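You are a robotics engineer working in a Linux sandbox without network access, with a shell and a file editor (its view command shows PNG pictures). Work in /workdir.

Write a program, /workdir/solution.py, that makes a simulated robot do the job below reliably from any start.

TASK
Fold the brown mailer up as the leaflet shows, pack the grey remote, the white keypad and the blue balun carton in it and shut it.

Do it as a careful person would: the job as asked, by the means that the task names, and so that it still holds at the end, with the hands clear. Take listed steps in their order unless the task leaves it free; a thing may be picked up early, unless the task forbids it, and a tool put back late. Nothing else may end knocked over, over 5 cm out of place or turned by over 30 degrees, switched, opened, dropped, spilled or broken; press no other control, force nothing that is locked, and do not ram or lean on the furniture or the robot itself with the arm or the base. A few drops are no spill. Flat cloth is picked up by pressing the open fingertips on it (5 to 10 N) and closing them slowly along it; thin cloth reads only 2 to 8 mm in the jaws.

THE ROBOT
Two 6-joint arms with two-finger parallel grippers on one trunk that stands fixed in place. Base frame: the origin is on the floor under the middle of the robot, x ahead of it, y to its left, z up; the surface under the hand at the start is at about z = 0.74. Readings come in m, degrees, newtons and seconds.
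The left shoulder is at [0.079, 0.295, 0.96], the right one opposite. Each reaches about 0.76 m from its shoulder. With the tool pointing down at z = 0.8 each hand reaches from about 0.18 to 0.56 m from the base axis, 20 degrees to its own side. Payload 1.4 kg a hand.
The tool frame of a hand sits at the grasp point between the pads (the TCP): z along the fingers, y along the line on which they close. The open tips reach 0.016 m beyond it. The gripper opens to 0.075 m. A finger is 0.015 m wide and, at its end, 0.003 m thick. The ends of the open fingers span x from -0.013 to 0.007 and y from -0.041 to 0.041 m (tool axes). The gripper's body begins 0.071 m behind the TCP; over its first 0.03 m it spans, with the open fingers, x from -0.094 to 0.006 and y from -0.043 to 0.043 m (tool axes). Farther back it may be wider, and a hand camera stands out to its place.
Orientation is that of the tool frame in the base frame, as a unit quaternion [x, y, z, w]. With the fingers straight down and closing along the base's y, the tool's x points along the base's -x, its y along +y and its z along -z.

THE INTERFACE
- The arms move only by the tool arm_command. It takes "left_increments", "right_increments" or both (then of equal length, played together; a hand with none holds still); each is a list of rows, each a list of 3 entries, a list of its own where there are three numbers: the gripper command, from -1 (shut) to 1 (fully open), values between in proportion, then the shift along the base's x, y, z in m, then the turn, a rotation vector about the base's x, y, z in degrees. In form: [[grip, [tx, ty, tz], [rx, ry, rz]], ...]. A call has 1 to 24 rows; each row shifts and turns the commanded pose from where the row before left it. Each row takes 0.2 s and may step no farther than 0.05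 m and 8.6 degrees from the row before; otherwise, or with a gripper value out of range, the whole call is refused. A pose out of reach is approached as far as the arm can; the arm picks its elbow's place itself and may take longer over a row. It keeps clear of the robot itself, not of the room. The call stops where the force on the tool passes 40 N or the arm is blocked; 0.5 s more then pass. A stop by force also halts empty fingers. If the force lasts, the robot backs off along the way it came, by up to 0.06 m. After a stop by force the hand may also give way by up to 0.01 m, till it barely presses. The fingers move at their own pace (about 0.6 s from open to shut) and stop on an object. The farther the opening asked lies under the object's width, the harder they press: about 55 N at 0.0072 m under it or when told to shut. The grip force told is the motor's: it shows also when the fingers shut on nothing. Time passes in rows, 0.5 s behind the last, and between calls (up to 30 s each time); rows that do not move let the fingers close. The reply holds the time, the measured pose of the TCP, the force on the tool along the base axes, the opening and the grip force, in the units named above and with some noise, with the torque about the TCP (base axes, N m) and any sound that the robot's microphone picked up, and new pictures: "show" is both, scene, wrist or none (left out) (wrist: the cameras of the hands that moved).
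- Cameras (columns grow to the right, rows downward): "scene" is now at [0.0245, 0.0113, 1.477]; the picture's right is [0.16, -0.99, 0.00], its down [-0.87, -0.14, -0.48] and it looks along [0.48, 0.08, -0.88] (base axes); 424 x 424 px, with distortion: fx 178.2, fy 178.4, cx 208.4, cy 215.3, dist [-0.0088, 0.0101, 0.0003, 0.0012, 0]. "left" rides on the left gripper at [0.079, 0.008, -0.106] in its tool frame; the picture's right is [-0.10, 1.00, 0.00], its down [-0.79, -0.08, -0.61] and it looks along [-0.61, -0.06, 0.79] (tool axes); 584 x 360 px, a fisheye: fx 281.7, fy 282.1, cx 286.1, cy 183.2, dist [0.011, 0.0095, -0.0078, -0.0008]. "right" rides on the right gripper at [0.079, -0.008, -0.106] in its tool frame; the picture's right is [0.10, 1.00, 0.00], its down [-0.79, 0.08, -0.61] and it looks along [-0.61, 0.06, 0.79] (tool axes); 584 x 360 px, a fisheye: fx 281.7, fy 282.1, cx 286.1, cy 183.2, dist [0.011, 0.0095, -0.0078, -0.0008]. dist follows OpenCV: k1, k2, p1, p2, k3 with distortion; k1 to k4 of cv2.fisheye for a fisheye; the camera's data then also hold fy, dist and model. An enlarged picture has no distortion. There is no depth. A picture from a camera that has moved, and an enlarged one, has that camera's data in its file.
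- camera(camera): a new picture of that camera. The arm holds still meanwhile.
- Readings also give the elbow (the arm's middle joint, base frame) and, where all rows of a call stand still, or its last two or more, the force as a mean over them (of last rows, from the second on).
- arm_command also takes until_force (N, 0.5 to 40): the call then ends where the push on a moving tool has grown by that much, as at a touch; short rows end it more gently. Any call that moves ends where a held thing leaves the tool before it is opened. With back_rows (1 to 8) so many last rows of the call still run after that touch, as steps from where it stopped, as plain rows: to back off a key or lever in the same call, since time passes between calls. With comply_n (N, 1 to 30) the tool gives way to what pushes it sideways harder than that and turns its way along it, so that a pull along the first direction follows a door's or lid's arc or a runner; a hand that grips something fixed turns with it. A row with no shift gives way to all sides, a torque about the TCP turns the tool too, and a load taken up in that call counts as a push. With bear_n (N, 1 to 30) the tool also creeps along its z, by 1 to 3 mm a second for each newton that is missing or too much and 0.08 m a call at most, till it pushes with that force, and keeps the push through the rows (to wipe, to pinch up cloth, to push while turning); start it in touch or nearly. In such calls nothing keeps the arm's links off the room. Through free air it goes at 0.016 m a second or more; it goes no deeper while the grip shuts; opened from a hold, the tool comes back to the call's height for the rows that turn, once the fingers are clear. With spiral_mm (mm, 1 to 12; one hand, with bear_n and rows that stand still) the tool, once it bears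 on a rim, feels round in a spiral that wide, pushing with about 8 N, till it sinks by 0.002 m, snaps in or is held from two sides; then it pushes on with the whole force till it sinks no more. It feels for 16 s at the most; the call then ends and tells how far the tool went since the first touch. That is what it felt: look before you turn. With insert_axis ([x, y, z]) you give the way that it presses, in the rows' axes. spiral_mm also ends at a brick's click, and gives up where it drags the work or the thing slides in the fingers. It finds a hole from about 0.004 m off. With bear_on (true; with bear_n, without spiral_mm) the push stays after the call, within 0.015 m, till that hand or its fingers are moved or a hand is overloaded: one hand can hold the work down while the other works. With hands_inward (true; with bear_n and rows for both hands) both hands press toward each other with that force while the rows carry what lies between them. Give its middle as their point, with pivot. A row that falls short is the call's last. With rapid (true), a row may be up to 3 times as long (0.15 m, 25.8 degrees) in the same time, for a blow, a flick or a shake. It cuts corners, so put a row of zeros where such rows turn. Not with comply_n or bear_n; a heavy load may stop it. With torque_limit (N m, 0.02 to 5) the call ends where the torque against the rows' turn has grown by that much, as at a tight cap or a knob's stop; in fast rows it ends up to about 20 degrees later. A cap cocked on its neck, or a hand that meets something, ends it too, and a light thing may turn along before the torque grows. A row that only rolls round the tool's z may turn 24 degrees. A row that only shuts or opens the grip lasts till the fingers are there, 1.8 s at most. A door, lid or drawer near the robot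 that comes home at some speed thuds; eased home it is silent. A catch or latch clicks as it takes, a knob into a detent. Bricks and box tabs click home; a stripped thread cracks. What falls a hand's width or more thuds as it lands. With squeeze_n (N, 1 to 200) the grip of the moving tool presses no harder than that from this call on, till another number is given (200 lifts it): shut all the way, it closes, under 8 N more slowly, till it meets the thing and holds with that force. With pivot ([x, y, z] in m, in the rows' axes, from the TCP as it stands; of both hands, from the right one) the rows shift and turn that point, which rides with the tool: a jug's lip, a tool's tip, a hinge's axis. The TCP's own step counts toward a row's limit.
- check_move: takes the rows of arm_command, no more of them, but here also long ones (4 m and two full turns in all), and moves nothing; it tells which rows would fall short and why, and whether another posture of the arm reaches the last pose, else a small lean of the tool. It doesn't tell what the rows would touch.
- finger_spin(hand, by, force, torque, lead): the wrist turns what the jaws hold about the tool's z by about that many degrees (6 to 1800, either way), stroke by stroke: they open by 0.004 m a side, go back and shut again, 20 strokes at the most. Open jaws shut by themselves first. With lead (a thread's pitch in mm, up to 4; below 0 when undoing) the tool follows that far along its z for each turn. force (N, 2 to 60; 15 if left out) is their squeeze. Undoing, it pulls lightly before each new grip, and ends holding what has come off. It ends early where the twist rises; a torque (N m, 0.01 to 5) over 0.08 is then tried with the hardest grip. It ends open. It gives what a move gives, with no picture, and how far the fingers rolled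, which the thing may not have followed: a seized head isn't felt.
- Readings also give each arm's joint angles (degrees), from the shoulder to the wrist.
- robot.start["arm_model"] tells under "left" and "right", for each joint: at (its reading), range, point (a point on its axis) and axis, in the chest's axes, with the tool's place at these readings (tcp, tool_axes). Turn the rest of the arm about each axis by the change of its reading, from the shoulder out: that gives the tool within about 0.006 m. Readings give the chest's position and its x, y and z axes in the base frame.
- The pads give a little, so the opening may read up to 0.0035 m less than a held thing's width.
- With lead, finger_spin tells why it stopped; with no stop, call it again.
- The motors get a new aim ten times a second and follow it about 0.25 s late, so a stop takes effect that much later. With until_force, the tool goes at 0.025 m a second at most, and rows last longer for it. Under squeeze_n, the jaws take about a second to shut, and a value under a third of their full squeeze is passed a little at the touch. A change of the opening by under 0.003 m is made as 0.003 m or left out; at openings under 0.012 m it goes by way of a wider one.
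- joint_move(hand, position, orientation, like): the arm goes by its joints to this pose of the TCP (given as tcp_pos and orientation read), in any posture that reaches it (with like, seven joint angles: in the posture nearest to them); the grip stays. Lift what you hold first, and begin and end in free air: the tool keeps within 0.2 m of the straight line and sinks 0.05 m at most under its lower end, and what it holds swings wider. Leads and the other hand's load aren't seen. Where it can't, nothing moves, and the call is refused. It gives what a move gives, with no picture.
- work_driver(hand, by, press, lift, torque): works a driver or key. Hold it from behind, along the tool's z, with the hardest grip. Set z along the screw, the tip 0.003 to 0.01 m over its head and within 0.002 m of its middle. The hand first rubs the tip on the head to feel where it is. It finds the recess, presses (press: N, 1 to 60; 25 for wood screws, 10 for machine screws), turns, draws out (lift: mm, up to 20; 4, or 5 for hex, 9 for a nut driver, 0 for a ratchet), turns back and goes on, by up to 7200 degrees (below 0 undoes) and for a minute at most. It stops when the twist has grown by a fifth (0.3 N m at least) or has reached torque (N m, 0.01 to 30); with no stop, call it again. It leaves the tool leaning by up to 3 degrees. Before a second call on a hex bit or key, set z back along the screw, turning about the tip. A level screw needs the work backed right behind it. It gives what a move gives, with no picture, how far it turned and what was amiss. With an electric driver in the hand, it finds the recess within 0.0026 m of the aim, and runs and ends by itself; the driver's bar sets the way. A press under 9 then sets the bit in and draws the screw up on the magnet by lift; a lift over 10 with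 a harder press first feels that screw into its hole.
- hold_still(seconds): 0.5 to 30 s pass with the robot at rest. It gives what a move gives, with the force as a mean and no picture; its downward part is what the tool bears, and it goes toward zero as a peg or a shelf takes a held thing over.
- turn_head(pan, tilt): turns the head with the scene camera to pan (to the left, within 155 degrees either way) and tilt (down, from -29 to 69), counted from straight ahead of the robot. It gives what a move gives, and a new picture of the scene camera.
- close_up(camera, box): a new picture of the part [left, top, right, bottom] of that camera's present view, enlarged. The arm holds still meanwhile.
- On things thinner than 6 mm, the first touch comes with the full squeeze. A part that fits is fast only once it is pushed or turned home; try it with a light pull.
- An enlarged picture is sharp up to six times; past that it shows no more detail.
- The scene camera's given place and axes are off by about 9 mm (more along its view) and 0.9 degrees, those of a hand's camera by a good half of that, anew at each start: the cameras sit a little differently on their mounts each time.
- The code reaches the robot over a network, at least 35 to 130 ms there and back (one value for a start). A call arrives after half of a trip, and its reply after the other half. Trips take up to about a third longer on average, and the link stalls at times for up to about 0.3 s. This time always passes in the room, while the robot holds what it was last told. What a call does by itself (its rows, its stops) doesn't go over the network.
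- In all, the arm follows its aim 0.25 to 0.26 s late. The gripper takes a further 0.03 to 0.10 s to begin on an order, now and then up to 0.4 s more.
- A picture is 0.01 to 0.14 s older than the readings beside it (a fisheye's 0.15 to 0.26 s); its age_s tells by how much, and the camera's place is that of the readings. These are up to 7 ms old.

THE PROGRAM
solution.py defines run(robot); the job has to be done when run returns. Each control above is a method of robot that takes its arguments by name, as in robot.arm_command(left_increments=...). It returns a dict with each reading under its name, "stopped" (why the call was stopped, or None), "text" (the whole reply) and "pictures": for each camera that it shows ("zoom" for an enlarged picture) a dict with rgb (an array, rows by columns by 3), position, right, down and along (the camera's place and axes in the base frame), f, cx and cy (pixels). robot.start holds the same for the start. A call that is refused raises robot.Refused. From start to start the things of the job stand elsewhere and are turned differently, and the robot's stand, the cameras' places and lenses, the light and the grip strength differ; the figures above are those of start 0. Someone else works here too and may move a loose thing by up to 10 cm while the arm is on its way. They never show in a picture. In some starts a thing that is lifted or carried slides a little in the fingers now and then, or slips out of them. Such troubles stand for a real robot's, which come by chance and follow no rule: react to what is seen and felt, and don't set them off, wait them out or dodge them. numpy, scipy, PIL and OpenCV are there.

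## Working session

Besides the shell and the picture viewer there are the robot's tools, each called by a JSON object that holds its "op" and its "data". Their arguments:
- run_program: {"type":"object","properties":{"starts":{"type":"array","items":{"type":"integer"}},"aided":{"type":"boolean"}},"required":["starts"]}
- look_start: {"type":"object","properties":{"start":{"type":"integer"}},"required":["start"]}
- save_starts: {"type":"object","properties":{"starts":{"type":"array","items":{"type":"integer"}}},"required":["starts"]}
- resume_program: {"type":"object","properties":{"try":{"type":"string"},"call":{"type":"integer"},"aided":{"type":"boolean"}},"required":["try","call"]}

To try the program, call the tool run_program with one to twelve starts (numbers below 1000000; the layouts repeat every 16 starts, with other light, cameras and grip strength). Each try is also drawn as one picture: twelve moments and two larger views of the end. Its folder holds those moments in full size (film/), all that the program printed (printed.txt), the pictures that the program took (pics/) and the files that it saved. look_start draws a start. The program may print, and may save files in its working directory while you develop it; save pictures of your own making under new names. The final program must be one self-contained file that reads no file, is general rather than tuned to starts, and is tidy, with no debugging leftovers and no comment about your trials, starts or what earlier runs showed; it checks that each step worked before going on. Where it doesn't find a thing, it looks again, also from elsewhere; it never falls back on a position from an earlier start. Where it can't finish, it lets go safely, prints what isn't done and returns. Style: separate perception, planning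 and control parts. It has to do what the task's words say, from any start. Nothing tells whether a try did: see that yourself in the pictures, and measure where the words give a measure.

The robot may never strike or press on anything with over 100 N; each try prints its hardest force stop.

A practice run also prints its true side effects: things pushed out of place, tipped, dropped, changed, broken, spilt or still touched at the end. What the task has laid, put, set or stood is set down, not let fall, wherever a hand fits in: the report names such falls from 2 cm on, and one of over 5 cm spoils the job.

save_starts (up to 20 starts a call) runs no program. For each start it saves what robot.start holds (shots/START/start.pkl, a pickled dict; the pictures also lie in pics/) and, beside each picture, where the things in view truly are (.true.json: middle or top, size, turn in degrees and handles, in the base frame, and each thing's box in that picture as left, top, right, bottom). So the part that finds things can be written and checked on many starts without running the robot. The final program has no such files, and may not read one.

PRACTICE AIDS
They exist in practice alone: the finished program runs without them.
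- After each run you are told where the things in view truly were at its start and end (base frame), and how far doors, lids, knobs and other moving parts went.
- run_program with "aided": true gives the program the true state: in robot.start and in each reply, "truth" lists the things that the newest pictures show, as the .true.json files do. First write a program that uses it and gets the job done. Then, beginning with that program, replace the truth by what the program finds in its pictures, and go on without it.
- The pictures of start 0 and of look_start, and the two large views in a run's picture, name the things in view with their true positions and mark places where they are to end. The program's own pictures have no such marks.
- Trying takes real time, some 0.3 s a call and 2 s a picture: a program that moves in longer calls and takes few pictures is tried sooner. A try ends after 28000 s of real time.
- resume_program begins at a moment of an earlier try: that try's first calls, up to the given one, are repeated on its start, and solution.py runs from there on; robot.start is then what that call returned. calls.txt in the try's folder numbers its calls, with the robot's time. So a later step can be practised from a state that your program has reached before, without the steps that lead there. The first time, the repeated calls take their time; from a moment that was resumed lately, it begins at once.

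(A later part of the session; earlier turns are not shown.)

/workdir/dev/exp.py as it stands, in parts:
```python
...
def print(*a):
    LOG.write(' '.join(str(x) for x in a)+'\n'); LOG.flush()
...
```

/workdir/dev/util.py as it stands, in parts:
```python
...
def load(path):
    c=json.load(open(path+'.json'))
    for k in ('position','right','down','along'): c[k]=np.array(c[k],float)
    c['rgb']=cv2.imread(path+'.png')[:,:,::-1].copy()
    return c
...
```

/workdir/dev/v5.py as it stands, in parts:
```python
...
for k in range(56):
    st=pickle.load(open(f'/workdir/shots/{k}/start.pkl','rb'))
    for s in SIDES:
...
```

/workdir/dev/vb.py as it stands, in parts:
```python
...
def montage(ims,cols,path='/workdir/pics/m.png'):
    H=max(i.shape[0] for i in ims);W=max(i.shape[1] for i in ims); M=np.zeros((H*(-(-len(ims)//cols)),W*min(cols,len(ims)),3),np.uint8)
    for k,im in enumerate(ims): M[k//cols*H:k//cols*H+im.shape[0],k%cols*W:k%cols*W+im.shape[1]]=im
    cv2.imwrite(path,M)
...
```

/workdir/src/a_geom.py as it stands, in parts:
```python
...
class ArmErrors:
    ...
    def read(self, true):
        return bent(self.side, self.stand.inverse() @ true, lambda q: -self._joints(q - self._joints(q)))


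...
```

```bash
cd /workdir; cat dev/rec.py dev/cal8.py dev/x5.py dev/mk.sh dev/l.sh dev/ll.sh dev/ck.py; grep -n '^def \|^[A-Z_]* *=' dev/xh.py
```

```text
import pickle as _pickle
np.set_printoptions(precision=1, suppress=True, linewidth=200)
_LOG = open('log.txt', 'w')
def dbg(*a):
    _LOG.write(' '.join(('%.1f' % x) if isinstance(x, float) else str(x) for x in a) + '\n'); _LOG.flush()
_NAMES = {'front wall': 'front', 'back wall': 'back', 'lid': 'lid', 'tuck flap': 'tuck'}
for _s, _k in (('right', 'R'), ('left', 'L')):
    _NAMES.update({_s + ' front ear': 'fear' + _k, _s + ' back ear': 'bear' + _k, _s + ' outer wall': 'outer' + _k, _s + ' wall top': 'top' + _k, _s + ' inner wall': 'inner' + _k, _s + ' lid wing': 'wing' + _k})
class Rec:
    """dev wrapper: keeps truth, logs stops and saves a record of calls"""
    def __init__(s, robot):
        s._r = robot; s.Refused = robot.Refused; s.truth = {}; s.ang = {}; s.calls = []; s.n = 0; s.t = 0; s.fresh = set()
        s.start = dict(robot.start); s._take('start', {}, robot.start)
        s.start.update(s.hold_still(seconds=0.5))
    def _take(s, name, kw, r):
        s.t = r.get('time_s', s.t)
        if r.get('truth'): s.fresh = set()
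        for t in r.get('truth', []) or []:
            n = t['name'].replace('brown mailer ', ''); s.truth[n] = t
            if 'now' in t: s.ang[_NAMES.get(n, n)] = t['now']; s.fresh.add(_NAMES.get(n, n))
        if r.get('stopped') and 'until_force' not in kw: dbg('  STOP', s.n, r['stopped'][:90])
        for k, v in r.items():
            if k not in ('text', 'stopped') and (isinstance(v, str) or 'sound' in k) and 'times' not in k and 'stopped in' not in k and 'so far' not in k and k not in ('taken', 'stops so far') and s.__dict__.setdefault('notes', []).append(k) is None and (s.notes.count(k) < 4 or k == 'heard'): dbg('  NOTE', s.n, k, ':', str(v)[:150])
        s.calls.append(dict(n=s.n, name=name, kw=kw, ang=dict(s.ang), fresh=set(s.fresh), box=s.truth.get('brown mailer'),
                            r={k: v for k, v in r.items() if k not in ('pictures', 'text', 'truth', 'arm_model')}, pics=list(r.get('pictures', {}) or {}),
                            items={k: v for k, v in s.truth.items() if k in ('grey remote', 'white keypad', 'blue balun carton')}))
    def __getattr__(s, name):
        f = getattr(s._r, name)
        def call(**kw):
            r = f(**kw); s.n += 1; s._take(name, kw, r); return r
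        return call
    def save(s): _pickle.dump(s.calls, open('rec.pkl', 'wb'))
    def box(s):
        t = s.truth['brown mailer']; B = flat_pose(1000 * t['centre'][0], 1000 * t['centre'][1], t['yaw'])
        return B @ Pose(None, (0, -56.5 * (1 - cos(t['tilt'])), 0))
    def show(s, tag=''):
        t = s.truth.get('brown mailer')
        if t: dbg(tag, '#%d t%.0f' % (s.n, s.t), ' '.join('%s%s=%.0f' % (k, '' if k in s.fresh else '?', v) for k, v in s.ang.items() if abs(v) > 0.9), '| box', int(t['centre'][0] * 1000), int(t['centre'][1] * 1000), t['yaw'], ('tilt %s' % t['tilt']) if t['tilt'] else '')
    def zoom(s, X, half_mm):
        if 'scene' not in s.__dict__: s.scene = s.camera(camera='scene')['pictures']['scene']
        p = s.scene; d = np.array(X) / 1000 - p['position']; z = d @ p['along']
        u, v, h = p['cx'] + p['f'] * (d @ p['right']) / z, p['cy'] + p['f'] * (d @ p['down']) / z, p['f'] * half_mm / 1000 / z
        return s.close_up(camera='scene', box=[int(u - h), int(v - h), int(u + h), int(v + h)])
def side_angles(s, tag=''):
    k='RL'[s<0]; dbg(tag,'#%d'%r.n,'outer',r.ang['outer'+k],'top',r.ang['top'+k],'inner',r.ang['inner'+k],'sum',r.ang['outer'+k]+r.ang['top'+k]+r.ang['inner'+k],'gap',A.gap(s),'F',r.box().R.T@A.force(s),A.reading.get('heard',''))
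CAL8=({1:ArmErrors(1,np.array([1.435, 0.918, -0.67, -3.678, -0.187, -2.243]),Pose(turn([0.0911, -1.058, -1.1105]),[6.811, 0.718, -1.459])),-1:ArmErrors(-1,np.array([-1.003, 1.203, -0.395, 0.976, 1.706, -1.074]),Pose(turn([-0.0694, -1.2747, -1.1734]),[16.434, -4.305, -1.92]))},{1:Pose(turn([-30.5705, -27.4637, 80.5622]),[83.496, -2.89, -115.94]),-1:Pose(turn([-28.1935, -32.0867, 91.7032]),[81.374, 7.501, -113.348])},Pose(turn([0.7556, 0.1667, 0.1017]),[6.548, 4.562, -4.432]))
def body():
    shut(1)
#!/bin/bash
cd /workdir; cat src/*.py dev/rec.py "$@" > solution.py; python3 -m py_compile solution.py
#!/bin/bash
cd /workdir; for d in $(ls -d runs/* | tail -${1:-1}); do echo $d; cut -c1-${2:-210} $d/log.txt; done
#!/bin/bash
cd /workdir; dev/l.sh | sed -E 's/(fear|bear|outer|inner|top|back)[LR]?\??=[0-9]+ //g; s/rot.*\] F/F/; s/oF.*//' | awk '/^ tip/{printf "%s",$0; next}{printf "\n%s",$0}'; echo
"""clearance check on true poses with the src model"""
exec(open('/workdir/dev/vb.py').read())
from scipy.spatial import cKDTree
np.set_printoptions(precision=0,suppress=True,linewidth=200)
def grip_pts(gap):
    P=[];L=[]
    for z in np.r_[16:-73:-4]:
        xl=np.interp(-z,[-16,40,57,72],[-6,-55,-95,-95]); th=np.interp(-z,[-16,0,20,40,60,72],[2,5,10,17,24.5,27])
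        for x in np.linspace(xl,6,max(3,int((6-xl)/5))):
            for s in (-1,1):
                for y in (0,th*np.interp(x,(-95,-20,6),(0.4,1,1))): P.append((x,s*(gap/2+y),z)); L.append('tip' if z>-6 else 'finger')
    for x in np.linspace(-95,6,15):
        for y in np.linspace(-43,43,13):
            for z in (-72,-87): P.append((x,y,z)); L.append('rail')
    for a in range(0,360,20):
        for z in range(-90,-150,-10): P.append((-45+30*cos(a),30*sin(a),z)); L.append('motor')
    for x in range(-15,75,8):
        for y in (-8,8):
            for z in (-118,-132): P.append((x,y,z)); L.append('camarm')
    for x in (68,82,98):
        for y in (-20,0,20):
            for z in (-100,-120,-135): P.append((x,y,z)); L.append('cam')
    return np.array(P,float),np.array(L)
SPH=Rotation.random(120,random_state=0).apply([0,0,1])
def arm_pts(s,T,gap):
    q=joints_for(s,T); ch=arm_shape(s,q)[1]; P,L=grip_pts(gap); P=T(P)
    across=vec(-sin(s*q[0]),cos(s*q[0]),0); x0=np.cross(across,unit(ch[3]-ch[2]))
    link=unit(ch[3]-ch[2]); aa=np.arange(30)*12.; ring=np.outer(cos(aa),across)*32+np.outer(sin(aa),link)*32
    ex=[ch[3]+42*SPH,np.vstack([ch[3]-d*x0+ring for d in (30,45,60,77)]),ch[2]+45*SPH]+[ch[2]+(ch[1]-ch[2])*t+40*SPH for t in np.linspace(0.15,1,7)]
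    return q,np.vstack([P]+ex),np.r_[L,['wrist']*360,['fore']*840]
_C={}
for n,(_,_,_,pts) in PANELS.items():
    lo,hi=pts.min(0),pts.max(0)
    g=np.array([(x,y) for x in np.arange(lo[0],hi[0],4) for y in np.arange(lo[1],hi[1],4) if cv2.pointPolygonTest(pts.astype(np.float32),(float(x),float(y)),False)>=0])
    g=np.vstack([g]+[np.linspace(a,b,int(norm(b-a)/3)+2) for a,b in zip(pts,np.roll(pts,-1,0))]); _C[n]=np.c_[g,np.full(len(g),1.5)]
def nm(n): return n if isinstance(n,str) else n[0].replace(' ','')+'RL'[n[1]<0]
def F(**k):
    out={}
    for n in PANELS:
        for key in (nm(n),nm(n)[:-1] if not isinstance(n,str) else None,'ear' if 'ear' in nm(n) else None):
            if key in k: out[n]=k[key]; break
    return out
def check(B,folds,hands,lim=12,tag=''):
    PP={n:f(_C[n]) for n,f in panel_frames(B,folds).items()}; cl={}; txt=str(tag)
    for s,(gap,T) in hands.items():
        q,P,L=arm_pts(s,T,gap); cl[s]=(P,L)
        txt+=' | %s q%s'%('RL'[s<0],np.round(q).astype(int))+(' LIMIT' if joint_margin(s,T)<4 else '')
        if body_clearance(s,T)<25: txt+=' BODY:%.0f'%body_clearance(s,T)
        for part in dict.fromkeys(L):
            Q=P[L==part]; K=cKDTree(Q); zz=Q[:,2].min()-TABLE_Z
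            if zz<lim and part!='tip' and (part!='finger' or zz<4): txt+=f' {part}/table:{zz:.0f}'
            for n,X in PP.items():
                d=K.query(X,distance_upper_bound=30)[0].min()-1.5
                if d<(lim if part not in('tip','finger') else 5): txt+=f' {part}/{nm(n)}:{d:.0f}'
    if len(cl)==2:
        d,i=cKDTree(cl[-1][0]).query(cl[1][0]); k=d.argmin()
        txt+=f" | arms {d[k]:.0f} ({cl[-1][1][i[k]]},{cl[1][1][k]})"
    print(txt)

def check_path(B,folds,s,gap,poses,other=None,step=25,lim=12):
    for k,(a,b) in enumerate(zip(poses,poses[1:])):
        n=int(max(norm(b.p-a.p)/step,norm(turn_vector(b.R@a.R.T))/15))+1
        for t in np.arange(1,n+1)/n:
            T=Pose(turn(t*turn_vector(b.R@a.R.T))@a.R,a.p+t*(b.p-a.p))
            check(B,folds,{s:(gap,T),**({-s:other} if other else {})},lim,'%d:%.2f'%(k,t))
1:def at(B,X,R,tip=(0,0,TIP)): return B@Pose(R,np.array(X,float)-R@np.array(tip,float))
2:def rep(s,tag,tip=(0,0,TIP)):
4:def run(robot):
9:DOWN=pointing(0,0,0)
10:def park(*sides): A.move_both({s:[Pose(DOWN,(300,-330*s,930))] for s in sides or SIDES})
11:def hold(s,X,R=None,gap=40,F=22,over=110):
15:def release(s,up=100): A.shift(s,UP*up,speed=FAST)
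16:def drag(goal,F=4):
30:def lift_edge(s,X,az,roll,r0,tilt=8,F=8,gap=75,angles=(10,),over=60,verbose=False):
45:def lift_ear(s,e,to=50):
53:def sled(s,e,y,az,tilt=66,x1=78,to=50,gap=75):
64:def lean(R,ax,ay): return turn((0,ay,0))@turn((ax,0,0))@R
65:def fold_front(to,start=15,x=72):
77:def peel(s,X,d,R,r0,F,angles,gap=75,over=60,speed=60):
91:def front_pose(B,th,r0=47,F=0,dz=0,x=72):
95:def fold_front2(to=148):
107:def blend(R0,R1,t): return turn(np.clip(t,0,1)*turn_vector(R1@R0.T))@R0
108:def front_pose(B,th,r0=47,F=0,dz=0,x=72):
113:def fold_front2(to=148):
124:def drag(goal,F=4):
139:def back_pose(B,th,F=0,r0=132,x=-112,more=0):
143:def fold_back():
156:def hold(s,X,R=None,gap=0,F=22,over=110):
162:def jaws(z,y):
164:def lid_pose(B,th,F=0,r0=122,x=-68,gap=60,low=0):
168:def back_pose(B,th,F=0,r0=118,x=-72,more=0):
172:def fold_back():
186:def mir(s,R): return np.diag([s,1,1])@R@np.diag([1,s,1])
187:def sat(B,s,X,R,tip=(0,0,TIP),F=None):
190:def carry_box(goal):
195:def hold_base(s): hold(s,(50*s,-14),mir(-s,lean(pointing(90,0,0),20,-10)),F=24,over=110)
196:def ear_pose(B,s,e,ph,W=84,rho=36,F=0,d=6):
201:def fold_ear(s,e,to=148):
209:def side_R(lean_in,toward=18): return lean(pointing(90,0,0),toward,lean_in)
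210:def raise_side(s):
225:def run(robot):
230:def item_pose(n): t=r.truth[n]; return flat_pose(1000*t['centre'][0],1000*t['centre'][1],t['yaw'])
231:def move_item(s,n,to):
235:def wall_grip(B,s,W=88,lift=0,roll=0,out=0,x=8,h=30):
238:def pinch_wall(s):
241:def unpinch(s):
243:def ear_pose(B,s,e,ph,W=84,rho=36,F=0,d=6):
249:def fold_ear(s,e,to=148):
258:def run(robot):
264:def tipped(B,s,a,x=-98): return B@Pose(None,(s*x,0,0))@Pose(turn((0,-s*a,0)))@Pose(None,(-s*x,0,0))
265:def side_pose(B,s,X,t,gap=0,F=None,y=-12): return sat(B,s,(X[0],y,X[1]),side_R(t,20),(0,-gap/2,TIP),F)
266:def raise_side(s):
277:def roll_pose(B,s,U,L,F=None):
280:def roll_side(s):
288:def wall_grip(B,s,W=88,lift=0,roll=0,out=0,x=45,h=30):
291:def roll_side(s):
302:def back_pose(B,s,th,F=0,r0=118,x=72,more=0):
305:def right_back(s,to=95):
310:def behind_pose(B,s,th,F=0,r0=125,x=80,d=6):
312:def right_back(s,to=97):
317:def behind_pose(B,s,th,F=0,r0=135,x=122,d=6):
319:def right_back(s,to=97):
324:def roll_side(s):
333:def press_top(s,y,F=20):
337:def pinch_wall(s):
340:def unpinch(s):
342:def ear_pose(B,s,e,ph,W=86,rho=36,F=0,d=6):
348:def fold_ear(s,e,to=148):
356:def raise_side(s):
366:def roll_side(s):
373:def press_top(s,y=-15,F=26):
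377:def on_panel(B,s,name,folds,X,R,tip=(0,0,TIP),F=None):
379:def in_plane(alpha): return pointing(270-alpha,90,0)@turn_z(0)
380:def edge_R(alpha):
382:def wing_pose(B,s,u,n,gap,lid=0,back=88,v=50,alpha=70):
384:def tuck_pose(B,s,lid,tuck,x=25,rho=22,alpha=40,out=0,back=88):
386:def press_top(s,F=26,x=92):
390:def pack(s,n,level):
395:def press_top(s,F=26):
403:def pack_pose(B,s,z,x=0,y=6): return sat(B,s,(x,y,z),lean(pointing(180,0,0),10,0),(0,0,0))
404:def pack(s,n,level):
409:def roll_side(s):
423:def jaw_pose(B,s,U,t,gap,toward,F=None):
426:ROLL=[((150,100),45,69,20),((105,110),45,69,20),((75,104),45,69,20),((53,84),45,65,20),((50,66),26,55,25),((54,46),12,46,30),((62,26),-4,41,35),((70,21),-12,39,38),((76,21),-10,32,40),((81,21),-7,25,40),((86,21),-4,17,40),((89,21),0,12,40)]
427:def roll_side(s):
438:def wall_grip(B,s,W=88,lift=0,roll=0,out=0,x=45,h=36):
441:def tuck_pose(B,s,lid,tuck,x=72,rho=38,alpha=80,out=0,back=88,flip=0):
443:def lid_tool(B,s,u,v,n,gap,alpha,lid=0,back=88,out=0,F=None):
446:def pinch_lid(s):
449:TUCK=[(150,-14,50),(148,0,50),(138,30,50),(112,42,46),(88,34,37),(74,18,21),(72,8,12)]
450:WING=[(125,-12,50),(114,24,50),(87,38,44),(68,33,37),(56,20,23),(54,10,13)]
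451:def fold_tuck(s,dwell=15):
457:def fold_wing(s,dwell=3,release=True):
463:def free_wing(s):
466:def fold_tuck(s,dwell=15,f=7):
476:def wing_peg(B,s,ph,lid=0,rho=42,F=0,d=5,v=45):
481:def fold_wing(s,dwell=3):
488:def wall_grip(B,s,W=88,lift=0,roll=0,out=0,x=35,h=36):
491:def pinch_wall(s):
494:def unpinch(s):
496:def fold_tuck(s,dwell=15,f=7):
506:def fold_wing(s,dwell=3):
513:def wing_peg(B,s,ph,lid=0,rho=35,F=0,d=5,v=55):
518:def fold_wing(s,dwell=3):
525:def fold_wing(s,dwell=4):
532:def lid_peg(B,s,a,F=0,down=0,v=92,d=3,x=10,tilt=30):
535:def pack_pose(B,s,z,x=0,y=6): return sat(B,s,(x,y,z),lean(pointing(180,0,0),14,0),(0,0,0))
536:def pack(s,n,level):
542:def fold_tuck(s,dwell=10,f=8,rho=48):
555:def straddle(B,s,a,down=0,gap=40,tuck=112,lift=0,wide=None,x=5,tilt=35):
560:def straddle(B,s,a,down=0,gap=36,tuck=104,lift=0,wide=None,x=5,tilt=35,back=0,fwd=0):
565:def straddle(B,s,a,down=0,gap=36,tuck=104,lift=0,wide=None,x=5,tilt=35,back=0,fwd=0,be=None):
570:def straddle(B,s,a,down=0,gap=18,tuck=112,lift=0,wide=None,x=5,tilt=35,back=0,fwd=0,be=None):
575:def fold_tuck(s,dwell=5,f=8,rho=48,to=122):
588:def shut(s,gap=18):
597:def break_lid(s,gap=18,to=50):
603:def wedge(B,s,a,tuck,down=0,rb=35,rf=30,be=None,gap=None,lift=0,back=0,x=5,tilt=35):
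608:def shut(s,sq=118):
618:def dirn(t): return vec(0,-sin(t),cos(t))
619:def lid_peg(B,s,a,F=0,down=0,v=95,d=3,x=35,tilt=35):
622:def tuck_peg(B,s,a,t,F=0,r0=38,d=3,x=35):
625:def shut(s,sq=118):
636:def shut(s,sq=118):
```

```bash
cd /workdir; cat > dev/lastdefs.py <<'EOF'
import ast,sys
src=open('/workdir/dev/xh.py').read(); t=ast.parse(src); last={}
for n in t.body:
    k=n.name if isinstance(n,ast.FunctionDef) else ast.unparse(n.targets[0]) if isinstance(n,ast.Assign) else None
    if k: last.pop(k,None); last[k]=ast.get_source_segment(src,n)
skip={'lift_edge','lift_ear','sled','fold_front','roll_pose','press_top','in_plane','wing_pose','tuck_pose','TUCK','WING','free_wing','wedge','hold_base'}
for k,v in last.items():
    if k not in skip: print(v)
EOF
python3 dev/lastdefs.py > dev/xl.py; cat dev/xl.py
```

```text
def at(B,X,R,tip=(0,0,TIP)): return B@Pose(R,np.array(X,float)-R@np.array(tip,float))
def rep(s,tag,tip=(0,0,TIP)):
    T=A.tool(s); B=r.box(); dbg(tag,'tip',B.inverse()(T(tip)),'err',B.R.T@(T.p-A.aim[s].p),'rot',B.R.T@turn_vector(T.R@A.aim[s].R.T),'F',B.R.T@A.force(s),'oF',B.R.T@A.force(-s))
DOWN=pointing(0,0,0)
def park(*sides): A.move_both({s:[Pose(DOWN,(300,-330*s,930))] for s in sides or SIDES})
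def release(s,up=100): A.shift(s,UP*up,speed=FAST)
def lean(R,ax,ay): return turn((0,ay,0))@turn((ax,0,0))@R
def peel(s,X,d,R,r0,F,angles,gap=75,over=60,speed=60):
    B=r.box(); d=vec(*d,0); tip=(0,np.sign(R[:,1]@d)*-gap/2,TIP); X=vec(*X,0)
    L=lambda: B.inverse()(A.tool(s)(tip))
    A.move(s,gap,at(B,X-11*d+UP*over,R,tip)); A.move(s,at(B,X-11*d+UP*14,R,tip))
    A.touch(s,32,force=9); t0=L(); T=Pose(B.R@R,A.tool(s)(tip)-B.R@R@tip)
    A.follow(s,leaning(s,T,-4*UP,tip),leaning(s,T.shifted(B.R@d*18),B.R@(3*d-4*UP),tip),speed=25); t1=L()
    T=Pose(B.R@R,A.tool(s)(tip)-B.R@R@tip); T.p[2]=min(T.p[2],(B(t0)-B.R@R@tip)[2])
    path=[leaning(s,T,B.R@(F*d-4*UP),tip)]*2
    for a in angles:
        radial=d*cos(a)-UP*sin(a); X=r0*(d-radial)
        path.append(leaning(s,T.shifted(B.R@X),B.R@(F*radial+1.0*UP),tip))
    A.follow(s,*path,speed=speed); sink=(L()-t1-X)@radial
    dbg('peel F',F,t0,t1,L(),'sink',sink); r.show()
    return sink<=10
def blend(R0,R1,t): return turn(np.clip(t,0,1)*turn_vector(R1@R0.T))@R0
def front_pose(B,th,r0=47,F=0,dz=0,x=72):
    s=1; gap=np.interp(th,(60,148),(55,35)); tip=(0,gap/2,TIP)
    R=blend(pointing(105,50,-90),lean(pointing(90,0,-90),np.interp(th,(70,148),(20,0)),20),(th-10)/60)
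    T=at(B,(x,-56.5-r0*cos(th)-2*sin(th),1.5+r0*sin(th)-2*cos(th)+dz),R,tip)
    return gap,leaning(s,T,B.R@vec(0,sin(th),cos(th))*F,tip)
def fold_front2(to=148):
    B=r.box(); s=1; P=lambda *a: front_pose(B,*a)
    g,T=P(0,32,0,14,62); back=B.R@vec(cos(105),sin(105),0)*-38
    A.move(s,g,T.shifted(back+UP*50),T.shifted(back)); A.move(s,T,speed=SLOW); A.touch(s,30,9); rep(s,'under',(0,g/2,TIP)); r.show()
    release(-1,60); hold(-1,(-45,18),lean(pointing(70,0,0),0,-15),gap=0,F=28,over=60); r.show()
    B=r.box()
    for th,r0 in ((10,33),(25,38),(45,44),(70,47),(90,47),(110,47),(130,47),(to,47)):
        A.follow(s,*P(th,r0,5),speed=50); rep(s,th,(0,A.opening[s]/2,TIP)); r.show()
    for k in range(2): A.wait(5); r.show()
    r.zoom(B((0,-30,30)),160)
    A.follow(s,P(to-25)[1],P(to-50)[1],P(to-75)[1],P(to-78,85)[1],P(to-78,85,0,50)[1],speed=100); r.show('out'); A.wait(10); r.show()
def drag(goal,F=4):
    for k in range(8):
        B=r.box(); c=B((0,20,0)); d=goal((0,20,0))-c; a=wrap(goal.yaw-B.yaw)
        if norm(d)<9 and abs(a)<3: break
        f=min(1,50/max(abs(a),1)); a*=f; d=d*f
        P=lambda s,t,z: Pose(DOWN,c+d*t+turn_z(a*(t-0.5))@vec(0,-s*85,0)+UP*z)
        A.move_both({s:[0,P(s,0,70),P(s,0,36)] for s in SIDES})
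        for s in SIDES: A.touch(s,40)
        A.move_both({s:[A.aim[s]]*2 for s in SIDES},bear_n=F)
        z={s:A.aim[s].p[2]-TABLE_Z for s in SIDES}; off={s:A.tool(s).p-P(s,0,z[s]).p for s in SIDES}
        A.move_both({s:[P(s,t,z[s]) for t in (0.33,0.67,1)] for s in SIDES},speed=80,bear_n=F)
        for j in range(2):
            e={s:(P(s,1,0).p+off[s]-A.tool(s).p)*vec(1,1,0) for s in SIDES}; dbg('  lag',e[1],e[-1])
            A.move_both({s:[A.aim[s].shifted(e[s])] for s in SIDES},speed=80,bear_n=F)
        A.move_both({s:[A.aim[s].shifted(UP*5+(A.tool(s).p-A.aim[s].p)*vec(0.7,0.7,0)),A.tool(s).shifted(UP*50)] for s in SIDES},speed=FAST); r.show('drag %s %.0f'%(d,a))
def hold(s,X,R=None,gap=0,F=22,over=110):
    B=r.box(); R=pointing(90,0,0) if R is None else R
    A.move(s,gap,at(B,(X[0],X[1],over),R),at(B,(X[0],X[1],25),R)); A.settle(s,3,tries=1)
    A.touch(s,45,9); T=A.tool(s); T=Pose(B.R@R,T((0,0,TIP))-B.R@R@(0,0,TIP))
    A.follow(s,leaning(s,T,-UP*F*0.5),leaning(s,T,-UP*F),speed=30); rep(s,'lean')
    A.follow(s,*[A.aim[s]]*2,bear_n=(F-3)*-R[2,2],bear_on=True); rep(s,'hold'); r.show()
def jaws(z,y):
    z=unit(z); y=unit(y-z*(y@z)); return np.column_stack([np.cross(y,z),y,z])
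def lid_pose(B,th,F=0,r0=122,x=-68,gap=60,low=0):
    n=vec(0,-sin(th),cos(th)); z=pointing(np.interp(th,(16,60,100),(12,-5,-12)),60,0)[:,2]; R=jaws(z,-n)
    d=max(2,-(z@n)/z[0]*(87+x))+low; tip=(0,gap/2,TIP)
    return leaning(-1,at(B,vec(x,56.5+r0*cos(th),r0*sin(th))-n*d,R,tip),B.R@n*F,tip)
def fold_back():
    s=-1; release(-1,80); park(-1)
    hold(1,(30,-8),lean(pointing(180,0,0),10,8),gap=0,F=24,over=110); B=r.box(); P=lambda *a,**k: lid_pose(B,*a,**k)
    A.move(s,60,P(16,x=-165,low=18).shifted(UP*80),P(16,x=-165,low=18)); A.move(s,P(16,x=-110,low=18),P(16,1),speed=SLOW); r.show('under')
    for th in (30,45,60,75,90,100):
        A.follow(s,P(th,2.5),speed=80); rep(s,th); r.show()
    A.wait(6); r.zoom(B((0,30,60)),200)
    A.follow(s,P(80),P(60),P(50),P(50,x=-180),speed=100); r.show('back off')
    release(1,110); hold(1,(185,0),lean(pointing(90,0,0),18,20),gap=0,F=24,over=110); B=r.box(); P=lambda *a,**k: back_pose(B,*a,**k)
    A.move(s,0,P(50,x=-180,more=10),P(50,more=10))
    for th in (60,75,90,105,120,135,145):
        A.follow(s,P(th,2.5),speed=80); rep(s,th); r.show()
    A.wait(10); r.show(); r.zoom(B((0,0,60)),200)
    A.follow(s,P(125),P(105),P(85),P(75),P(75,x=-190),speed=100); r.show('out'); A.wait(5); r.show()
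def mir(s,R): return np.diag([s,1,1])@R@np.diag([1,s,1])
def sat(B,s,X,R,tip=(0,0,TIP),F=None):
    tip=vec(*tip)*(1,s,1); T=at(B,vec(*X)*(s,1,1),mir(s,R),tip)
    return T if F is None else leaning(s,T,B.R@(vec(*F)*(s,1,1)),tip)
def carry_box(goal):
    B=r.box(); R=pointing(180,0,0); P=lambda B,z: at(B,(30,-62,z),R)
    A.move(1,40,P(B,130),P(B,90)); A.move(1,P(B,36),speed=SLOW); A.follow(1,0,squeeze_n=20); r.show('pinched')
    A.follow(1,P(goal,36),speed=80); A.settle(1); r.show('carried')
    A.follow(1,40,squeeze_n=200); A.shift(1,UP*100,speed=FAST); r.show('let go')
def side_R(lean_in,toward=18): return lean(pointing(90,0,0),toward,lean_in)
def item_pose(n): t=r.truth[n]; return flat_pose(1000*t['centre'][0],1000*t['centre'][1],t['yaw'])
def move_item(s,n,to):
    I=item_pose(n); R=max((I.R@pointing(a,0,0) for a in (90,-90)),key=lambda R:joint_margin(s,Pose(R,I((0,0,20)))))
    A.move(s,75,Pose(R,I((0,0,90)))); A.move(s,Pose(R,I((0,0,45)))); A.move(s,Pose(R,I((0,0,21))),speed=SLOW); A.follow(s,0,squeeze_n=25); dbg('grip',A.gap(s))
    A.move(s,Pose(R,I((0,0,50))),Pose(R,(*to,790))); A.move(s,Pose(R,(*to,762)),speed=SLOW); A.follow(s,75,squeeze_n=200); A.shift(s,UP*90,speed=FAST)
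def run(robot):
    global r,A
    r=Rec(robot); A=Arms(r); A.errors=CAL8[0]
    for s in SIDES: A._take_stock(s)
    try: body()
    finally: r.save()
def tipped(B,s,a,x=-98): return B@Pose(None,(s*x,0,0))@Pose(turn((0,-s*a,0)))@Pose(None,(-s*x,0,0))
def side_pose(B,s,X,t,gap=0,F=None,y=-12): return sat(B,s,(X[0],y,X[1]),side_R(t,20),(0,-gap/2,TIP),F)
def back_pose(B,s,th,F=0,r0=118,x=72,more=0):
    az,tilt,d=[np.interp(th,(55,75,100,145),v) for v in ((-22,-28,-25,-20),(58,55,50,45),(8,5,5,5))]; d+=more
    return sat(B,s,(x,56.5+r0*cos(th)+d*sin(th),r0*sin(th)-d*cos(th)),pointing(180-az,tilt,90),F=vec(0,-sin(th),cos(th))*F)
def behind_pose(B,s,th,F=0,r0=135,x=122,d=6):
    return sat(B,s,(x,56.5+r0*cos(th)+d*sin(th),r0*sin(th)-d*cos(th)),pointing(170,45,0),F=vec(0,-sin(th),cos(th))*F)
def right_back(s,to=97):
    B=r.box(); P=lambda *a,**k: behind_pose(B,s,*a,**k)
    A.move(s,0,P(70,x=210,d=20).shifted(UP*30),P(70,x=170,d=20),P(70,d=20))
    A.follow(s,P(80,1),P(to,1)); r.show('pushed'); A.wait(5); r.show()
    A.follow(s,P(72,d=15),P(72,x=170,d=15),P(72,x=220,d=15).shifted(UP*30),speed=100); r.show('free')
def ear_pose(B,s,e,ph,W=86,rho=36,F=0,d=6):
    if e<0: W=88
    up=vec(0,e*cos(W),sin(W)); inn=vec(0,-e*sin(W),cos(W)); ex=vec(1,0,0); n=inn*cos(ph)-ex*sin(ph)
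    X=vec(94.8,e*56.5,1.5)+(20 if e>0 else 28)*up+rho*(ex*cos(ph)+inn*sin(ph))-d*n
    R=pointing(np.interp(ph,(0,60,100,148),(190,160,132,120)),np.interp(ph,(0,148),(50,40)),90) if e>0 else lean(pointing(15,0,0),np.interp(ph,(0,90,148),(20,5,-8)),20)
    return sat(B,s,X,R,F=F*n)
def fold_ear(s,e,to=148):
    B=r.box(); P=lambda *a,**k: ear_pose(B,s,e,*a,**k)
    if e>0: A.move(s,0,P(-15,rho=85).shifted(UP*70),P(-15,rho=85)); A.settle(s); A.move(s,P(-10,d=12))
    else: A.move(s,0,P(-10,d=12).shifted(UP*70)); A.settle(s); A.move(s,P(-10,d=12))
    for ph in (60,120,to):
        A.follow(s,*[P(ph-k,F=2.5) for k in ((45,30,15,0) if ph<130 else (15,0))],speed=80); r.show(ph)
    rep(s,'end'); A.wait(10); r.show()
    A.follow(s,P(120),P(95),P(75),P(60),P(60,rho=80),P(60,rho=80).shifted(UP*60),speed=100); r.show('out')
def raise_side(s):
    h=-s; B=r.box(); H=A.aim[h]
    A.move_both({h:[tipped(B,s,7)@B.inverse()@H],s:[0,side_pose(B,s,(265,90),50)]}); r.show('tipped')
    A.move(s,side_pose(B,s,(262,14),50)); A.settle(s); rep(s,'ready')
    A.follow(s,side_pose(B,s,(255,6),50),side_pose(B,s,(190,6),50)); r.show('under')
    A.move_both({h:[H],s:[side_pose(B,s,(155,6),50)]},speed=SLOW); r.show('down'); rep(s,'')
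    P=lambda th,F=3: side_pose(B,s,(98.3+52*cos(th)+4*sin(th),1.5+52*sin(th)-3*cos(th)),50,F=F*vec(-sin(th),0,cos(th)))
    for th in (30,60,92): A.follow(s,P(th-15),P(th)); r.show(th); rep(s,'')
    A.wait(5); r.show()
    A.follow(s,P(70,0),P(50,0),side_pose(B,s,(200,45),45),side_pose(B,s,(270,35),45),speed=100); r.show('back')
def on_panel(B,s,name,folds,X,R,tip=(0,0,TIP),F=None):
    return sat(panel_frames(B,folds)[name],s,X,R,tip,F)
def edge_R(alpha):
    z=vec(-sin(alpha),-cos(alpha),0); x=vec(cos(alpha),-sin(alpha),0); return np.column_stack([x,np.cross(z,x),z])
def jaw_pose(B,s,U,t,gap,toward,F=None):
    y=np.interp(toward,(20,40,50),(-12,20,32))
    return gap,sat(B,s,(U[0],y,U[1]),side_R(t,toward),(0,gap/2,TIP),F)
ROLL=[((150,100),45,69,20),((105,110),45,69,20),((75,104),45,69,20),((53,84),45,65,20),((50,66),26,55,25),((54,46),12,46,30),((62,26),-4,41,35),((70,21),-12,39,38),((76,21),-10,32,40),((81,21),-7,25,40),((86,21),-4,17,40),((89,21),0,12,40)]
def roll_side(s):
    B=r.box(); P=lambda *a,**k: jaw_pose(B,s,*a,**k)
    A.move(s,*P((235,80),45,69,20)); A.settle(s)
    for a in ROLL:
        A.follow(s,*P(*a,F=(-2,0,0) if a[0][0]<60 else None),speed=50); side_angles(s,a)
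    A.follow(s,0); A.wait(1); side_angles(s,'squeezed'); tip=(0,8*s,TIP); rep(s,'',tip)
    A.follow(s,*P((90,22),0,16,44,F=(5,0,0))); side_angles(s,'16'); rep(s,'',tip)
    for z,f in ((16,0),(13,5),(13,12),(13,18)):
        A.follow(s,P((90,z),0,16,46,F=(5,0,-f))[1],speed=15); side_angles(s,z); rep(s,'',tip)
    A.wait(2); side_angles(s)
    A.follow(s,*P((85,30),0,24,46)); A.shift(s,-A.aim[s].R[:,2]*75); side_angles(s,'out')
def lid_tool(B,s,u,v,n,gap,alpha,lid=0,back=88,out=0,F=None):
    R=edge_R(alpha); X=vec(u,123.4+v,1.5+n)-out*R[:,2]
    return gap,on_panel(B,s,'lid',{'back':back,'lid':lid},X,R,(0,gap/2,TIP),F)
def pinch_lid(s):
    B=r.box(); lid=r.ang.get('lid',0); P=lambda out,gap=40: lid_tool(B,s,70,36,gap/2,gap,73,lid,out=out)
    A.move(s,*P(125),P(105)[1]); A.settle(s); A.follow(s,P(0)[1]); A.follow(s,0); r.show('lid pinched %.1f'%A.gap(s))
def wall_grip(B,s,W=88,lift=0,roll=0,out=0,x=35,h=36):
    R=lean(pointing(180,38,0),90-W,0); X=vec(x,-56.5-h*cos(W),1.5+h*sin(W))+out*UP
    return sat(B.shifted(UP*lift)@Pose(turn((0,s*roll,0))),s,X,R,(0,0,0))
def pinch_wall(s):
    B=r.box(); W=r.ang.get('front',80)
    A.move(s,36,wall_grip(B,s,W,out=90,x=120),wall_grip(B,s,W,out=70)); A.settle(s); A.follow(s,wall_grip(B,s,W)); A.follow(s,0); A.follow(s,wall_grip(B,s,89)); r.show('pinched %.1f'%A.gap(s))
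def unpinch(s):
    A.follow(s,36); A.shift(s,UP*75,speed=100); park(s)
def wing_peg(B,s,ph,lid=0,rho=35,F=0,d=5,v=55):
    L=panel_frames(B,{'back':88,'lid':lid})['lid']; n=vec(-sin(ph),0,cos(ph))
    X=vec(87.1,123.4+v,1.5)+rho*vec(cos(ph),0,sin(ph))-d*n
    R=pointing(np.interp(ph,(0,60,100,170),(185,168,150,128)),np.interp(ph,(0,100,170),(55,64,70)),90)
    return sat(B,s,(B.inverse()@L)(X),R,F=F*(B.inverse()@L).R@n)
def fold_wing(s,dwell=4):
    B=r.box(); P=lambda *a,**k: wing_peg(B,s,*a,**k); H=A.aim[-s]
    A.move(s,0,P(20,rho=130),P(-15,rho=90)); A.settle(s); A.move(s,P(-10,d=12))
    A.follow(s,*[P(ph,F=3.5) for ph in range(15,121,15)],speed=80); r.show(120)
    A.move_both({s:[P(135,F=4),P(150,F=5),P(165,F=6),P(175,F=6)],-s:[leaning(-s,H,-3*B.R[:,1])]},speed=SLOW); r.show(175)
    rep(s,'end'); A.wait(dwell); r.show()
    A.move_both({s:[P(150),P(120),P(95),P(75),P(60),P(60,rho=85)],-s:[H]},speed=100); r.show('out')
def pack_pose(B,s,z,x=0,y=6): return sat(B,s,(x,y,z),lean(pointing(180,0,0),14,0),(0,0,0))
def pack(s,n,level):
    I=item_pose(n); R=max((I.R@pointing(a,0,0) for a in (90,-90)),key=lambda R:joint_margin(s,Pose(R,I((0,0,20))))+body_clearance(s,Pose(R,I((0,0,20))))*0.2)
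    A.move(s,66,Pose(R,A.aim[s].p),Pose(R,I((0,0,130))),Pose(R,I((0,0,50)))); A.settle(s); A.follow(s,Pose(R,I((0,0,20)))); A.follow(s,0,squeeze_n=25); g=A.gap(s); dbg('grip',g)
    B=r.box(); P=lambda *a: pack_pose(B,s,*a)
    A.move(s,Pose(R,I((0,0,60))),Pose(R,P(130,300,-20).p),P(130,300,-20),P(112,0,-15),holding=True); A.settle(s); A.follow(s,P(80),P(27+16*level),holding=True); rep(s,'set'); A.follow(s,g+7,squeeze_n=200); A.move(s,P(80),P(105,0,-15),P(130,300,-30)); park(s); r.show('packed'); dbg(r.truth[n]['centre'],r.truth[n]['yaw'])
    assert r.truth['brown mailer']['tilt']<5
def straddle(B,s,a,down=0,gap=18,tuck=112,lift=0,wide=None,x=5,tilt=35,back=0,fwd=0,be=None):
    be=np.interp(a,(0,55,68,90),(-12,12,12,-6)) if be is None else be; ga=180-tuck; phi=be-(a-ga/2); rb=(gap-1)*sin(90-ga/2-phi)/sin(ga)
    X=vec(x,58+back,68.4)+(110.5-rb)*vec(0,-sin(a),cos(a))+1.5*vec(0,cos(a),sin(a))+(lift+2)*UP; g=wide or gap
    R=lean(pointing(180,tilt,0),be,0); k=np.sign(R[1,1])
    return g,sat(B,s,X,R,(0,k*g/2,TIP),F=vec(0,-fwd,-down))
def fold_tuck(s,dwell=5,f=8,rho=48,to=122):
    B=r.box(); lid=r.ang.get('lid',0); L=panel_frames(B,{'back':88,'lid':lid})['lid']; H=A.aim[-s]; H0=A.tool(-s)
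    P=lambda v,n,gap,out=0,F=None,al=50: lid_tool(B,s,25,v,n,gap,al,lid,out=out,F=F)
    A.move(s,*P(109+rho,-14,56,out=90,al=60)); A.settle(s); A.follow(s,*P(109+rho,-8,56))
    th=-5
    for k in range(16):
        goal=min(th+18,to); v,n=109.4+rho*cos(goal)+2*sin(goal),rho*sin(goal)-2*cos(goal); F=f*vec(0,-sin(goal),cos(goal))
        g,T=P(v,n,56,F=F)
        A.move_both({s:[g,T],-s:[leaning(-s,H,-L.R[:,2]*f*max(cos(goal),0),H.inverse()(T((0,0,TIP))))]},speed=SLOW)
        X=L.inverse()(A.tool(s)((0,s*g/2,TIP))); th=atan2(X[2],X[1]-232.8); f=np.clip(f+0.2*(goal-th),3,16); r.show('%.0f %.0f r%.0f f%.1f'%(goal,th,norm(X[1:]-(232.8,1.5)),f))
        if th>to-5: break
    A.wait(dwell); r.show()
    A.follow(s,*P(112,48,56),*P(140,48,56),P(140,48,56,out=90,al=60)[1]); r.show('out')
def break_lid(s,gap=18,to=50):
    B=r.box(); P=lambda *a,**k: straddle(B,s,*a,**k,gap=gap)
    A.move(s,*P(0,lift=50,back=-40,wide=gap+20,be=15)); A.settle(s); A.follow(s,P(0,lift=35,back=12,wide=gap+20,be=0)[1]); A.settle(s)
    A.follow(s,P(0,back=12,wide=gap+20,lift=2)[1],*P(0,back=1))
    A.follow(s,*[P(a,f,fwd=h)[1] for a,f,h in ((3,8,2),(8,12,2),(16,12,0),(24,11,0),(32,9,0),(40,8,0),(to,7,0))],speed=40); r.show('broken'); A.wait(6)
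    A.follow(s,*P(35,wide=30),*P(20,lift=5,wide=40),P(20,lift=35,wide=40)[1]); r.show('free')
def dirn(t): return vec(0,-sin(t),cos(t))
def lid_peg(B,s,a,F=0,down=0,v=95,d=3,x=35,tilt=35):
    X=vec(x,58,68.4)+v*dirn(a)+d*dirn(a-90)
    return sat(B,s,X,lean(pointing(180,tilt,0),np.interp(a,(30,90),(-5,5)),0),F=F*dirn(a+90)-down*UP)
def tuck_peg(B,s,a,t,F=0,r0=38,d=3,x=35):
    X=vec(x,58,68.4)+109.4*dirn(a)+r0*dirn(a+t)+d*dirn(a+t-90)
    return sat(B,s,X,pointing(140,55,90),F=F*dirn(a+t+90))
def shut(s,sq=118):
    B=r.box(); a0=r.ang['lid']; t0=r.ang['tuck']; P=lambda *a,v=62,**k: lid_peg(B,s,*a,v=v,x=0,tilt=30,**k); Q=lambda *a,**k: tuck_peg(B,-s,*a,x=0,r0=40,**k)
    A.follow(s,0,P(a0,v=130,d=25),P(a0,d=12)); A.follow(s,P(a0+5,2,3),P(45,5,4),speed=40); r.show(45); rep(s,'')
    A.move(-s,0,Q(45,t0,d=40)); A.settle(-s)
    for a,t,f in ((45,t0,2),(45,(t0+sq)/2,4),(45,sq,7),(52,sq,7),(58,sq,7),(64,sq,7)):
        A.move_both({s:[P(a,8,2)],-s:[Q(a,t,f)]},speed=40); r.show((a,t)); rep(-s,'')
    A.follow(-s,Q(64,95),Q(64,95,d=40).shifted(UP*20)); r.show('left off'); park(-s); assert r.ang['tuck']>95
    for a,f in ((72,11),(80,12),(86,13),(90,15),(90,24)):
        A.follow(s,P(a,f),speed=40); r.show(a); rep(s,'')
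    r.zoom(B((0,0,70)),150)
    A.wait(10); r.show(); A.shift(s,UP*70); r.show('up'); park(s); r.show('end'); r.zoom(B((0,0,70)),150)
```

View /workdir/start0/pics/000_scene.png

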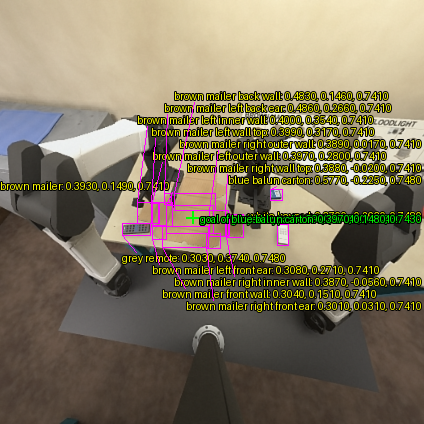

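```bash
cd /workdir; cat dev/vb.py; ls shots/8 shots/8/pics; cat shots/8/pics/000_scene.true.json | head -c 3500; echo; cat dev/x1.py | head -60; ls runs/090*; ls runs/090*/pics | head
```

```text
import pickle,glob,sys,time,json
for f in sorted(glob.glob('/workdir/src/*.py')): exec(compile(open(f).read(),f,'exec'))
np.set_printoptions(precision=2,suppress=True,linewidth=200)
def overlay(view,frames,camera=None,scale=2):
    camera=camera or view.camera; im=cv2.resize(view.rgb[:,:,::-1],None,fx=scale,fy=scale,interpolation=cv2.INTER_CUBIC).copy()
    rim=Rim(frames,camera.p)
    for (u,v),s in zip((view.pixels(rim.points(frames),camera)+0.5)*scale-0.5,rim.skyline):
        if abs(u)<5000 and abs(v)<5000: cv2.circle(im,(int(u*8),int(v*8)),8,(255,0,0) if s else (0,160,0),-1,cv2.LINE_AA,3)
    return im
def montage(ims,cols,path='/workdir/pics/m.png'):
    H=max(i.shape[0] for i in ims);W=max(i.shape[1] for i in ims); M=np.zeros((H*(-(-len(ims)//cols)),W*min(cols,len(ims)),3),np.uint8)
    for k,im in enumerate(ims): M[k//cols*H:k//cols*H+im.shape[0],k%cols*W:k%cols*W+im.shape[1]]=im
    cv2.imwrite(path,M)
def toolof(r,s):
    n=HAND_NAME[s]; return Pose(Rotation.from_quat(r[n+'_orientation']).as_matrix(),1000*np.array(r[n+'_tcp_pos']))
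shots/8:
pics
start.pkl

shots/8/pics:
000_left.json
000_left.png
000_left.true.json
000_right.json
000_right.png
000_right.true.json
000_scene.json
000_scene.png
000_scene.true.json
{"time_s": 0.0, "things": [{"name": "brown mailer", "centre": [0.404, -0.056, 0.741], "size": [0.196, 0.113, 0.003], "yaw": -81.0, "tilt": 0, "foot_top_z": [0.74, 0.743], "box": [186, 206, 230, 236]}, {"name": "grey remote", "centre": [0.433, 0.285, 0.748], "size": [0.042, 0.118, 0.016], "yaw": -63.0, "tilt": 0, "foot_top_z": [0.74, 0.756], "box": [128, 211, 146, 233]}, {"name": "brown mailer inside", "top": [0.408, -0.055, 0.743], "size": [0.152, 0.086], "yaw": -81.0}, {"name": "white keypad", "centre": [0.31, -0.368, 0.748], "size": [0.042, 0.088, 0.016], "yaw": 151.0, "tilt": 0, "foot_top_z": [0.74, 0.756], "box": [264, 223, 285, 236]}, {"name": "blue balun carton", "centre": [0.486, -0.356, 0.748], "size": [0.05, 0.076, 0.016], "yaw": 136.0, "tilt": 0, "foot_top_z": [0.74, 0.756], "box": [255, 193, 267, 206]}, {"name": "brown mailer left front ear", "centre": [0.298, 0.049, 0.741], "handles": [[0.299, 0.069, 0.741]], "moves": "turns", "axis": [0.99, 0.15, 0.0], "pivot": [0.3, 0.024, 0.741], "now": -0.0, "shut_open": [90.0, 0.0], "box": [180, 236, 194, 249]}, {"name": "brown mailer right front ear", "centre": [0.334, -0.188, 0.741], "handles": [[0.341, -0.206, 0.741]], "moves": "turns", "axis": [-0.99, -0.15, 0.0], "pivot": [0.328, -0.163, 0.741], "now": -0.0, "shut_open": [90.0, 0.0], "box": [230, 223, 243, 237]}, {"name": "brown mailer left outer wall", "centre": [0.384, 0.075, 0.741], "moves": "turns", "axis": [0.99, 0.15, 0.0], "pivot": [0.389, 0.041, 0.741], "now": -0.0, "shut_open": [90.0, 0.0], "box": [174, 220, 190, 239]}, {"name": "brown mailer left wall top", "centre": [0.378, 0.111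, 0.741], "moves": "turns", "axis": [0.99, 0.15, 0.0], "pivot": [0.379, 0.108, 0.741], "now": 0.0, "shut_open": [90.0, 0.0]}, {"name": "brown mailer front wall", "centre": [0.315, -0.069, 0.741], "moves": "turns", "axis": [-0.15, 0.99, 0.0], "pivot": [0.348, -0.064, 0.741], "now": 0.0, "shut_open": [90.0, 0.0], "box": [191, 225, 234, 249]}, {"name": "brown mailer right wall top", "centre": [0.429, -0.223, 0.741], "moves": "turns", "axis": [-0.99, -0.15, 0.0], "pivot": [0.429, -0.219, 0.741], "now": 0.0, "shut_open": [90.0, 0.0], "box": [234, 203, 243, 221]}, {"name": "brown mailer right inner wall", "centre": [0.435, -0.259, 0.741], "handles": [[0.439, -0.284, 0.741]], "moves": "turns", "axis": [-0.99, -0.15, 0.0], "pivot": [0.43, -0.226, 0.741], "now": 0.0, "shut_open": [90.0, 0.0], "box": [236, 201, 256, 221]}, {"name": "brown mailer left inner wall", "centre": [0.372, 0.147, 0.741], "handles": [[0.369, 0.172, 0.741]], "moves": "turns", "axis": [0.99, 0.15, 0.0], "pivot": [0.377, 0.114, 0.741], "now": 0.0, "shut_open": [90.0, 0.0], "box": [157, 224, 174, 242]}, {"name": "brown mailer right outer wall", "centre": [0.424, -0.186, 0.741], "moves": "turns", "axis": [-0.99, -0.15, 0.0], "pivot": [0.419, -0.153, 0.741], "now": -0.0, "shut_open": [90.0, 0.0], "box": [222, 203, 243, 225]}, {"name": "brown mailer left back ear", "centre": [0.473, 0.076, 0.741], "handles": [[0.466, 0.095, 0.741]], "moves": "turns", "axis": [0.99, 0.15, 0.0], "pivot": [0.479, 0.052, 0.741], "now": 0.0, "shut_open": [90.0, 0.0]}, {"name": "brown mailer right back ear", "centre": [0.509, -0.161, 0.741], "handles": [[0.509, -0.181, 0.741]], "moves": "turns", "axis": [-0.99, -0.15, 0.0], "pivot": [0.508, -0.136, 0.741], "now": 0.0, "shut_open": [90.0, 0.0], "box": [218, 195, 230, 206]}]}
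def at(B,X,R,tip=(0,0,TIP)): return B@Pose(R,np.array(X,float)-R@np.array(tip,float))
def run(robot):
    r=Rec(robot)
    try: body(r)
    finally: r.save()
def body(r):
    A=Arms(r); r.scene=r.turn_head(pan=0,tilt=60)['pictures']['scene']; B=r.box()
    def rep(s,tag,tip=(0,0,TIP)):
        T=A.tool(s); dbg(tag,'tip',r.box().inverse()(T(tip)),'err',B.R.T@(T.p-A.aim[s].p),'rot',B.R.T@turn_vector(T.R@A.aim[s].R.T),'F',B.R.T@A.force(s))
    def touch(s,depth=30,force=6):
        ok=A.shift(s,-UP*depth,speed=CREEP,until_force=force); return not ok
    A.move_both({1:[Pose(A.aim[1].R,(300,-330,930))],-1:[Pose(A.aim[-1].R,(300,330,930))]})
    # drag
    R=pointing(90,0,-90)
    A.move(1,at(B,(0,40,100),R),at(B,(0,40,20),R)); rep(1,'above'); A.settle(1); rep(1,'settled')
    touch(1); rep(1,'touch')
    goal=flat_pose(380,10,-90)
    T=A.tool(1); G=goal@B.inverse()@T
    A.move(1,A.aim[1],A.aim[1],A.aim[1],bear_n=10); rep(1,'bear'); r.show()
    A.move(1,G,speed=SLOW,bear_n=10); rep(1,'dragged'); r.show()
    A.aim[1]=Pose(A.aim[1].R,(*A.aim[1].p[:2],A.tool(1).p[2]))
    A.settle(1,axes=(1,1,0),limit=30); rep(1,'settled'); r.show()
    A.move(1,A.tool(1),speed=SLOW); A.shift(1,UP*80); rep(1,'up'); r.show()
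    B=r.box()
    A.move(1,at(B,(200,-60,150),pointing(90,20,-90)))
    # hold
    RH=pointing(0,33,180)
    A.move(-1,at(B,(-135,0,120),RH),at(B,(-135,0,20),RH)); rep(-1,'above'); A.settle(-1); r.camera(camera='left')
    touch(-1); rep(-1,'touch')
    for k in range(3): A.shift(-1,-UP*4); rep(-1,'press')
    r.show()
    # front wall
    R=pointing(90,20,-90); tip=(0,-np.sign(R[1,1])*37.5,TIP)
    A.move(1,at(B,(45,-128,100),R,tip),at(B,(45,-128,15),R,tip)); rep(1,'above',tip); A.settle(1,0.7); rep(1,'settled',tip); r.camera(camera='right')
    touch(1); rep(1,'touch',tip); r.camera(camera='right')
    for k in range(6): A.shift(1,B.R@vec(0,2.5,0.3)); rep(1,'fwd',tip)
    r.camera(camera='right')
    for k in range(6): A.shift(1,B.R@vec(0,1,3)); rep(1,'up',tip); r.show()
    r.camera(camera='right')
calls.txt
film
film.png
log.txt
pics
printed.txt
rec.pkl
solution.py
510_scene.json
510_scene.png
511_zoom.json
511_zoom.png
515_zoom.json
515_zoom.png
```

```bash
cd /workdir; cat > dev/w1.py <<'EOF'
exec(open('/workdir/dev/vb.py').read())
ims=[]
for k in range(16):
    p=pickle.load(open(f'shots/{k}/start.pkl','rb'))['pictures']['scene']
    im=np.asarray(p['rgb'])[110:290,70:350,::-1]; im=cv2.resize(im,None,fx=1.6,fy=1.6,interpolation=cv2.INTER_CUBIC).copy(); cv2.putText(im,str(k),(5,20),0,0.7,(0,0,255),2); ims.append(im)
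montage(ims,4)
EOF
python3 dev/w1.py
```

```text
(no output)
```

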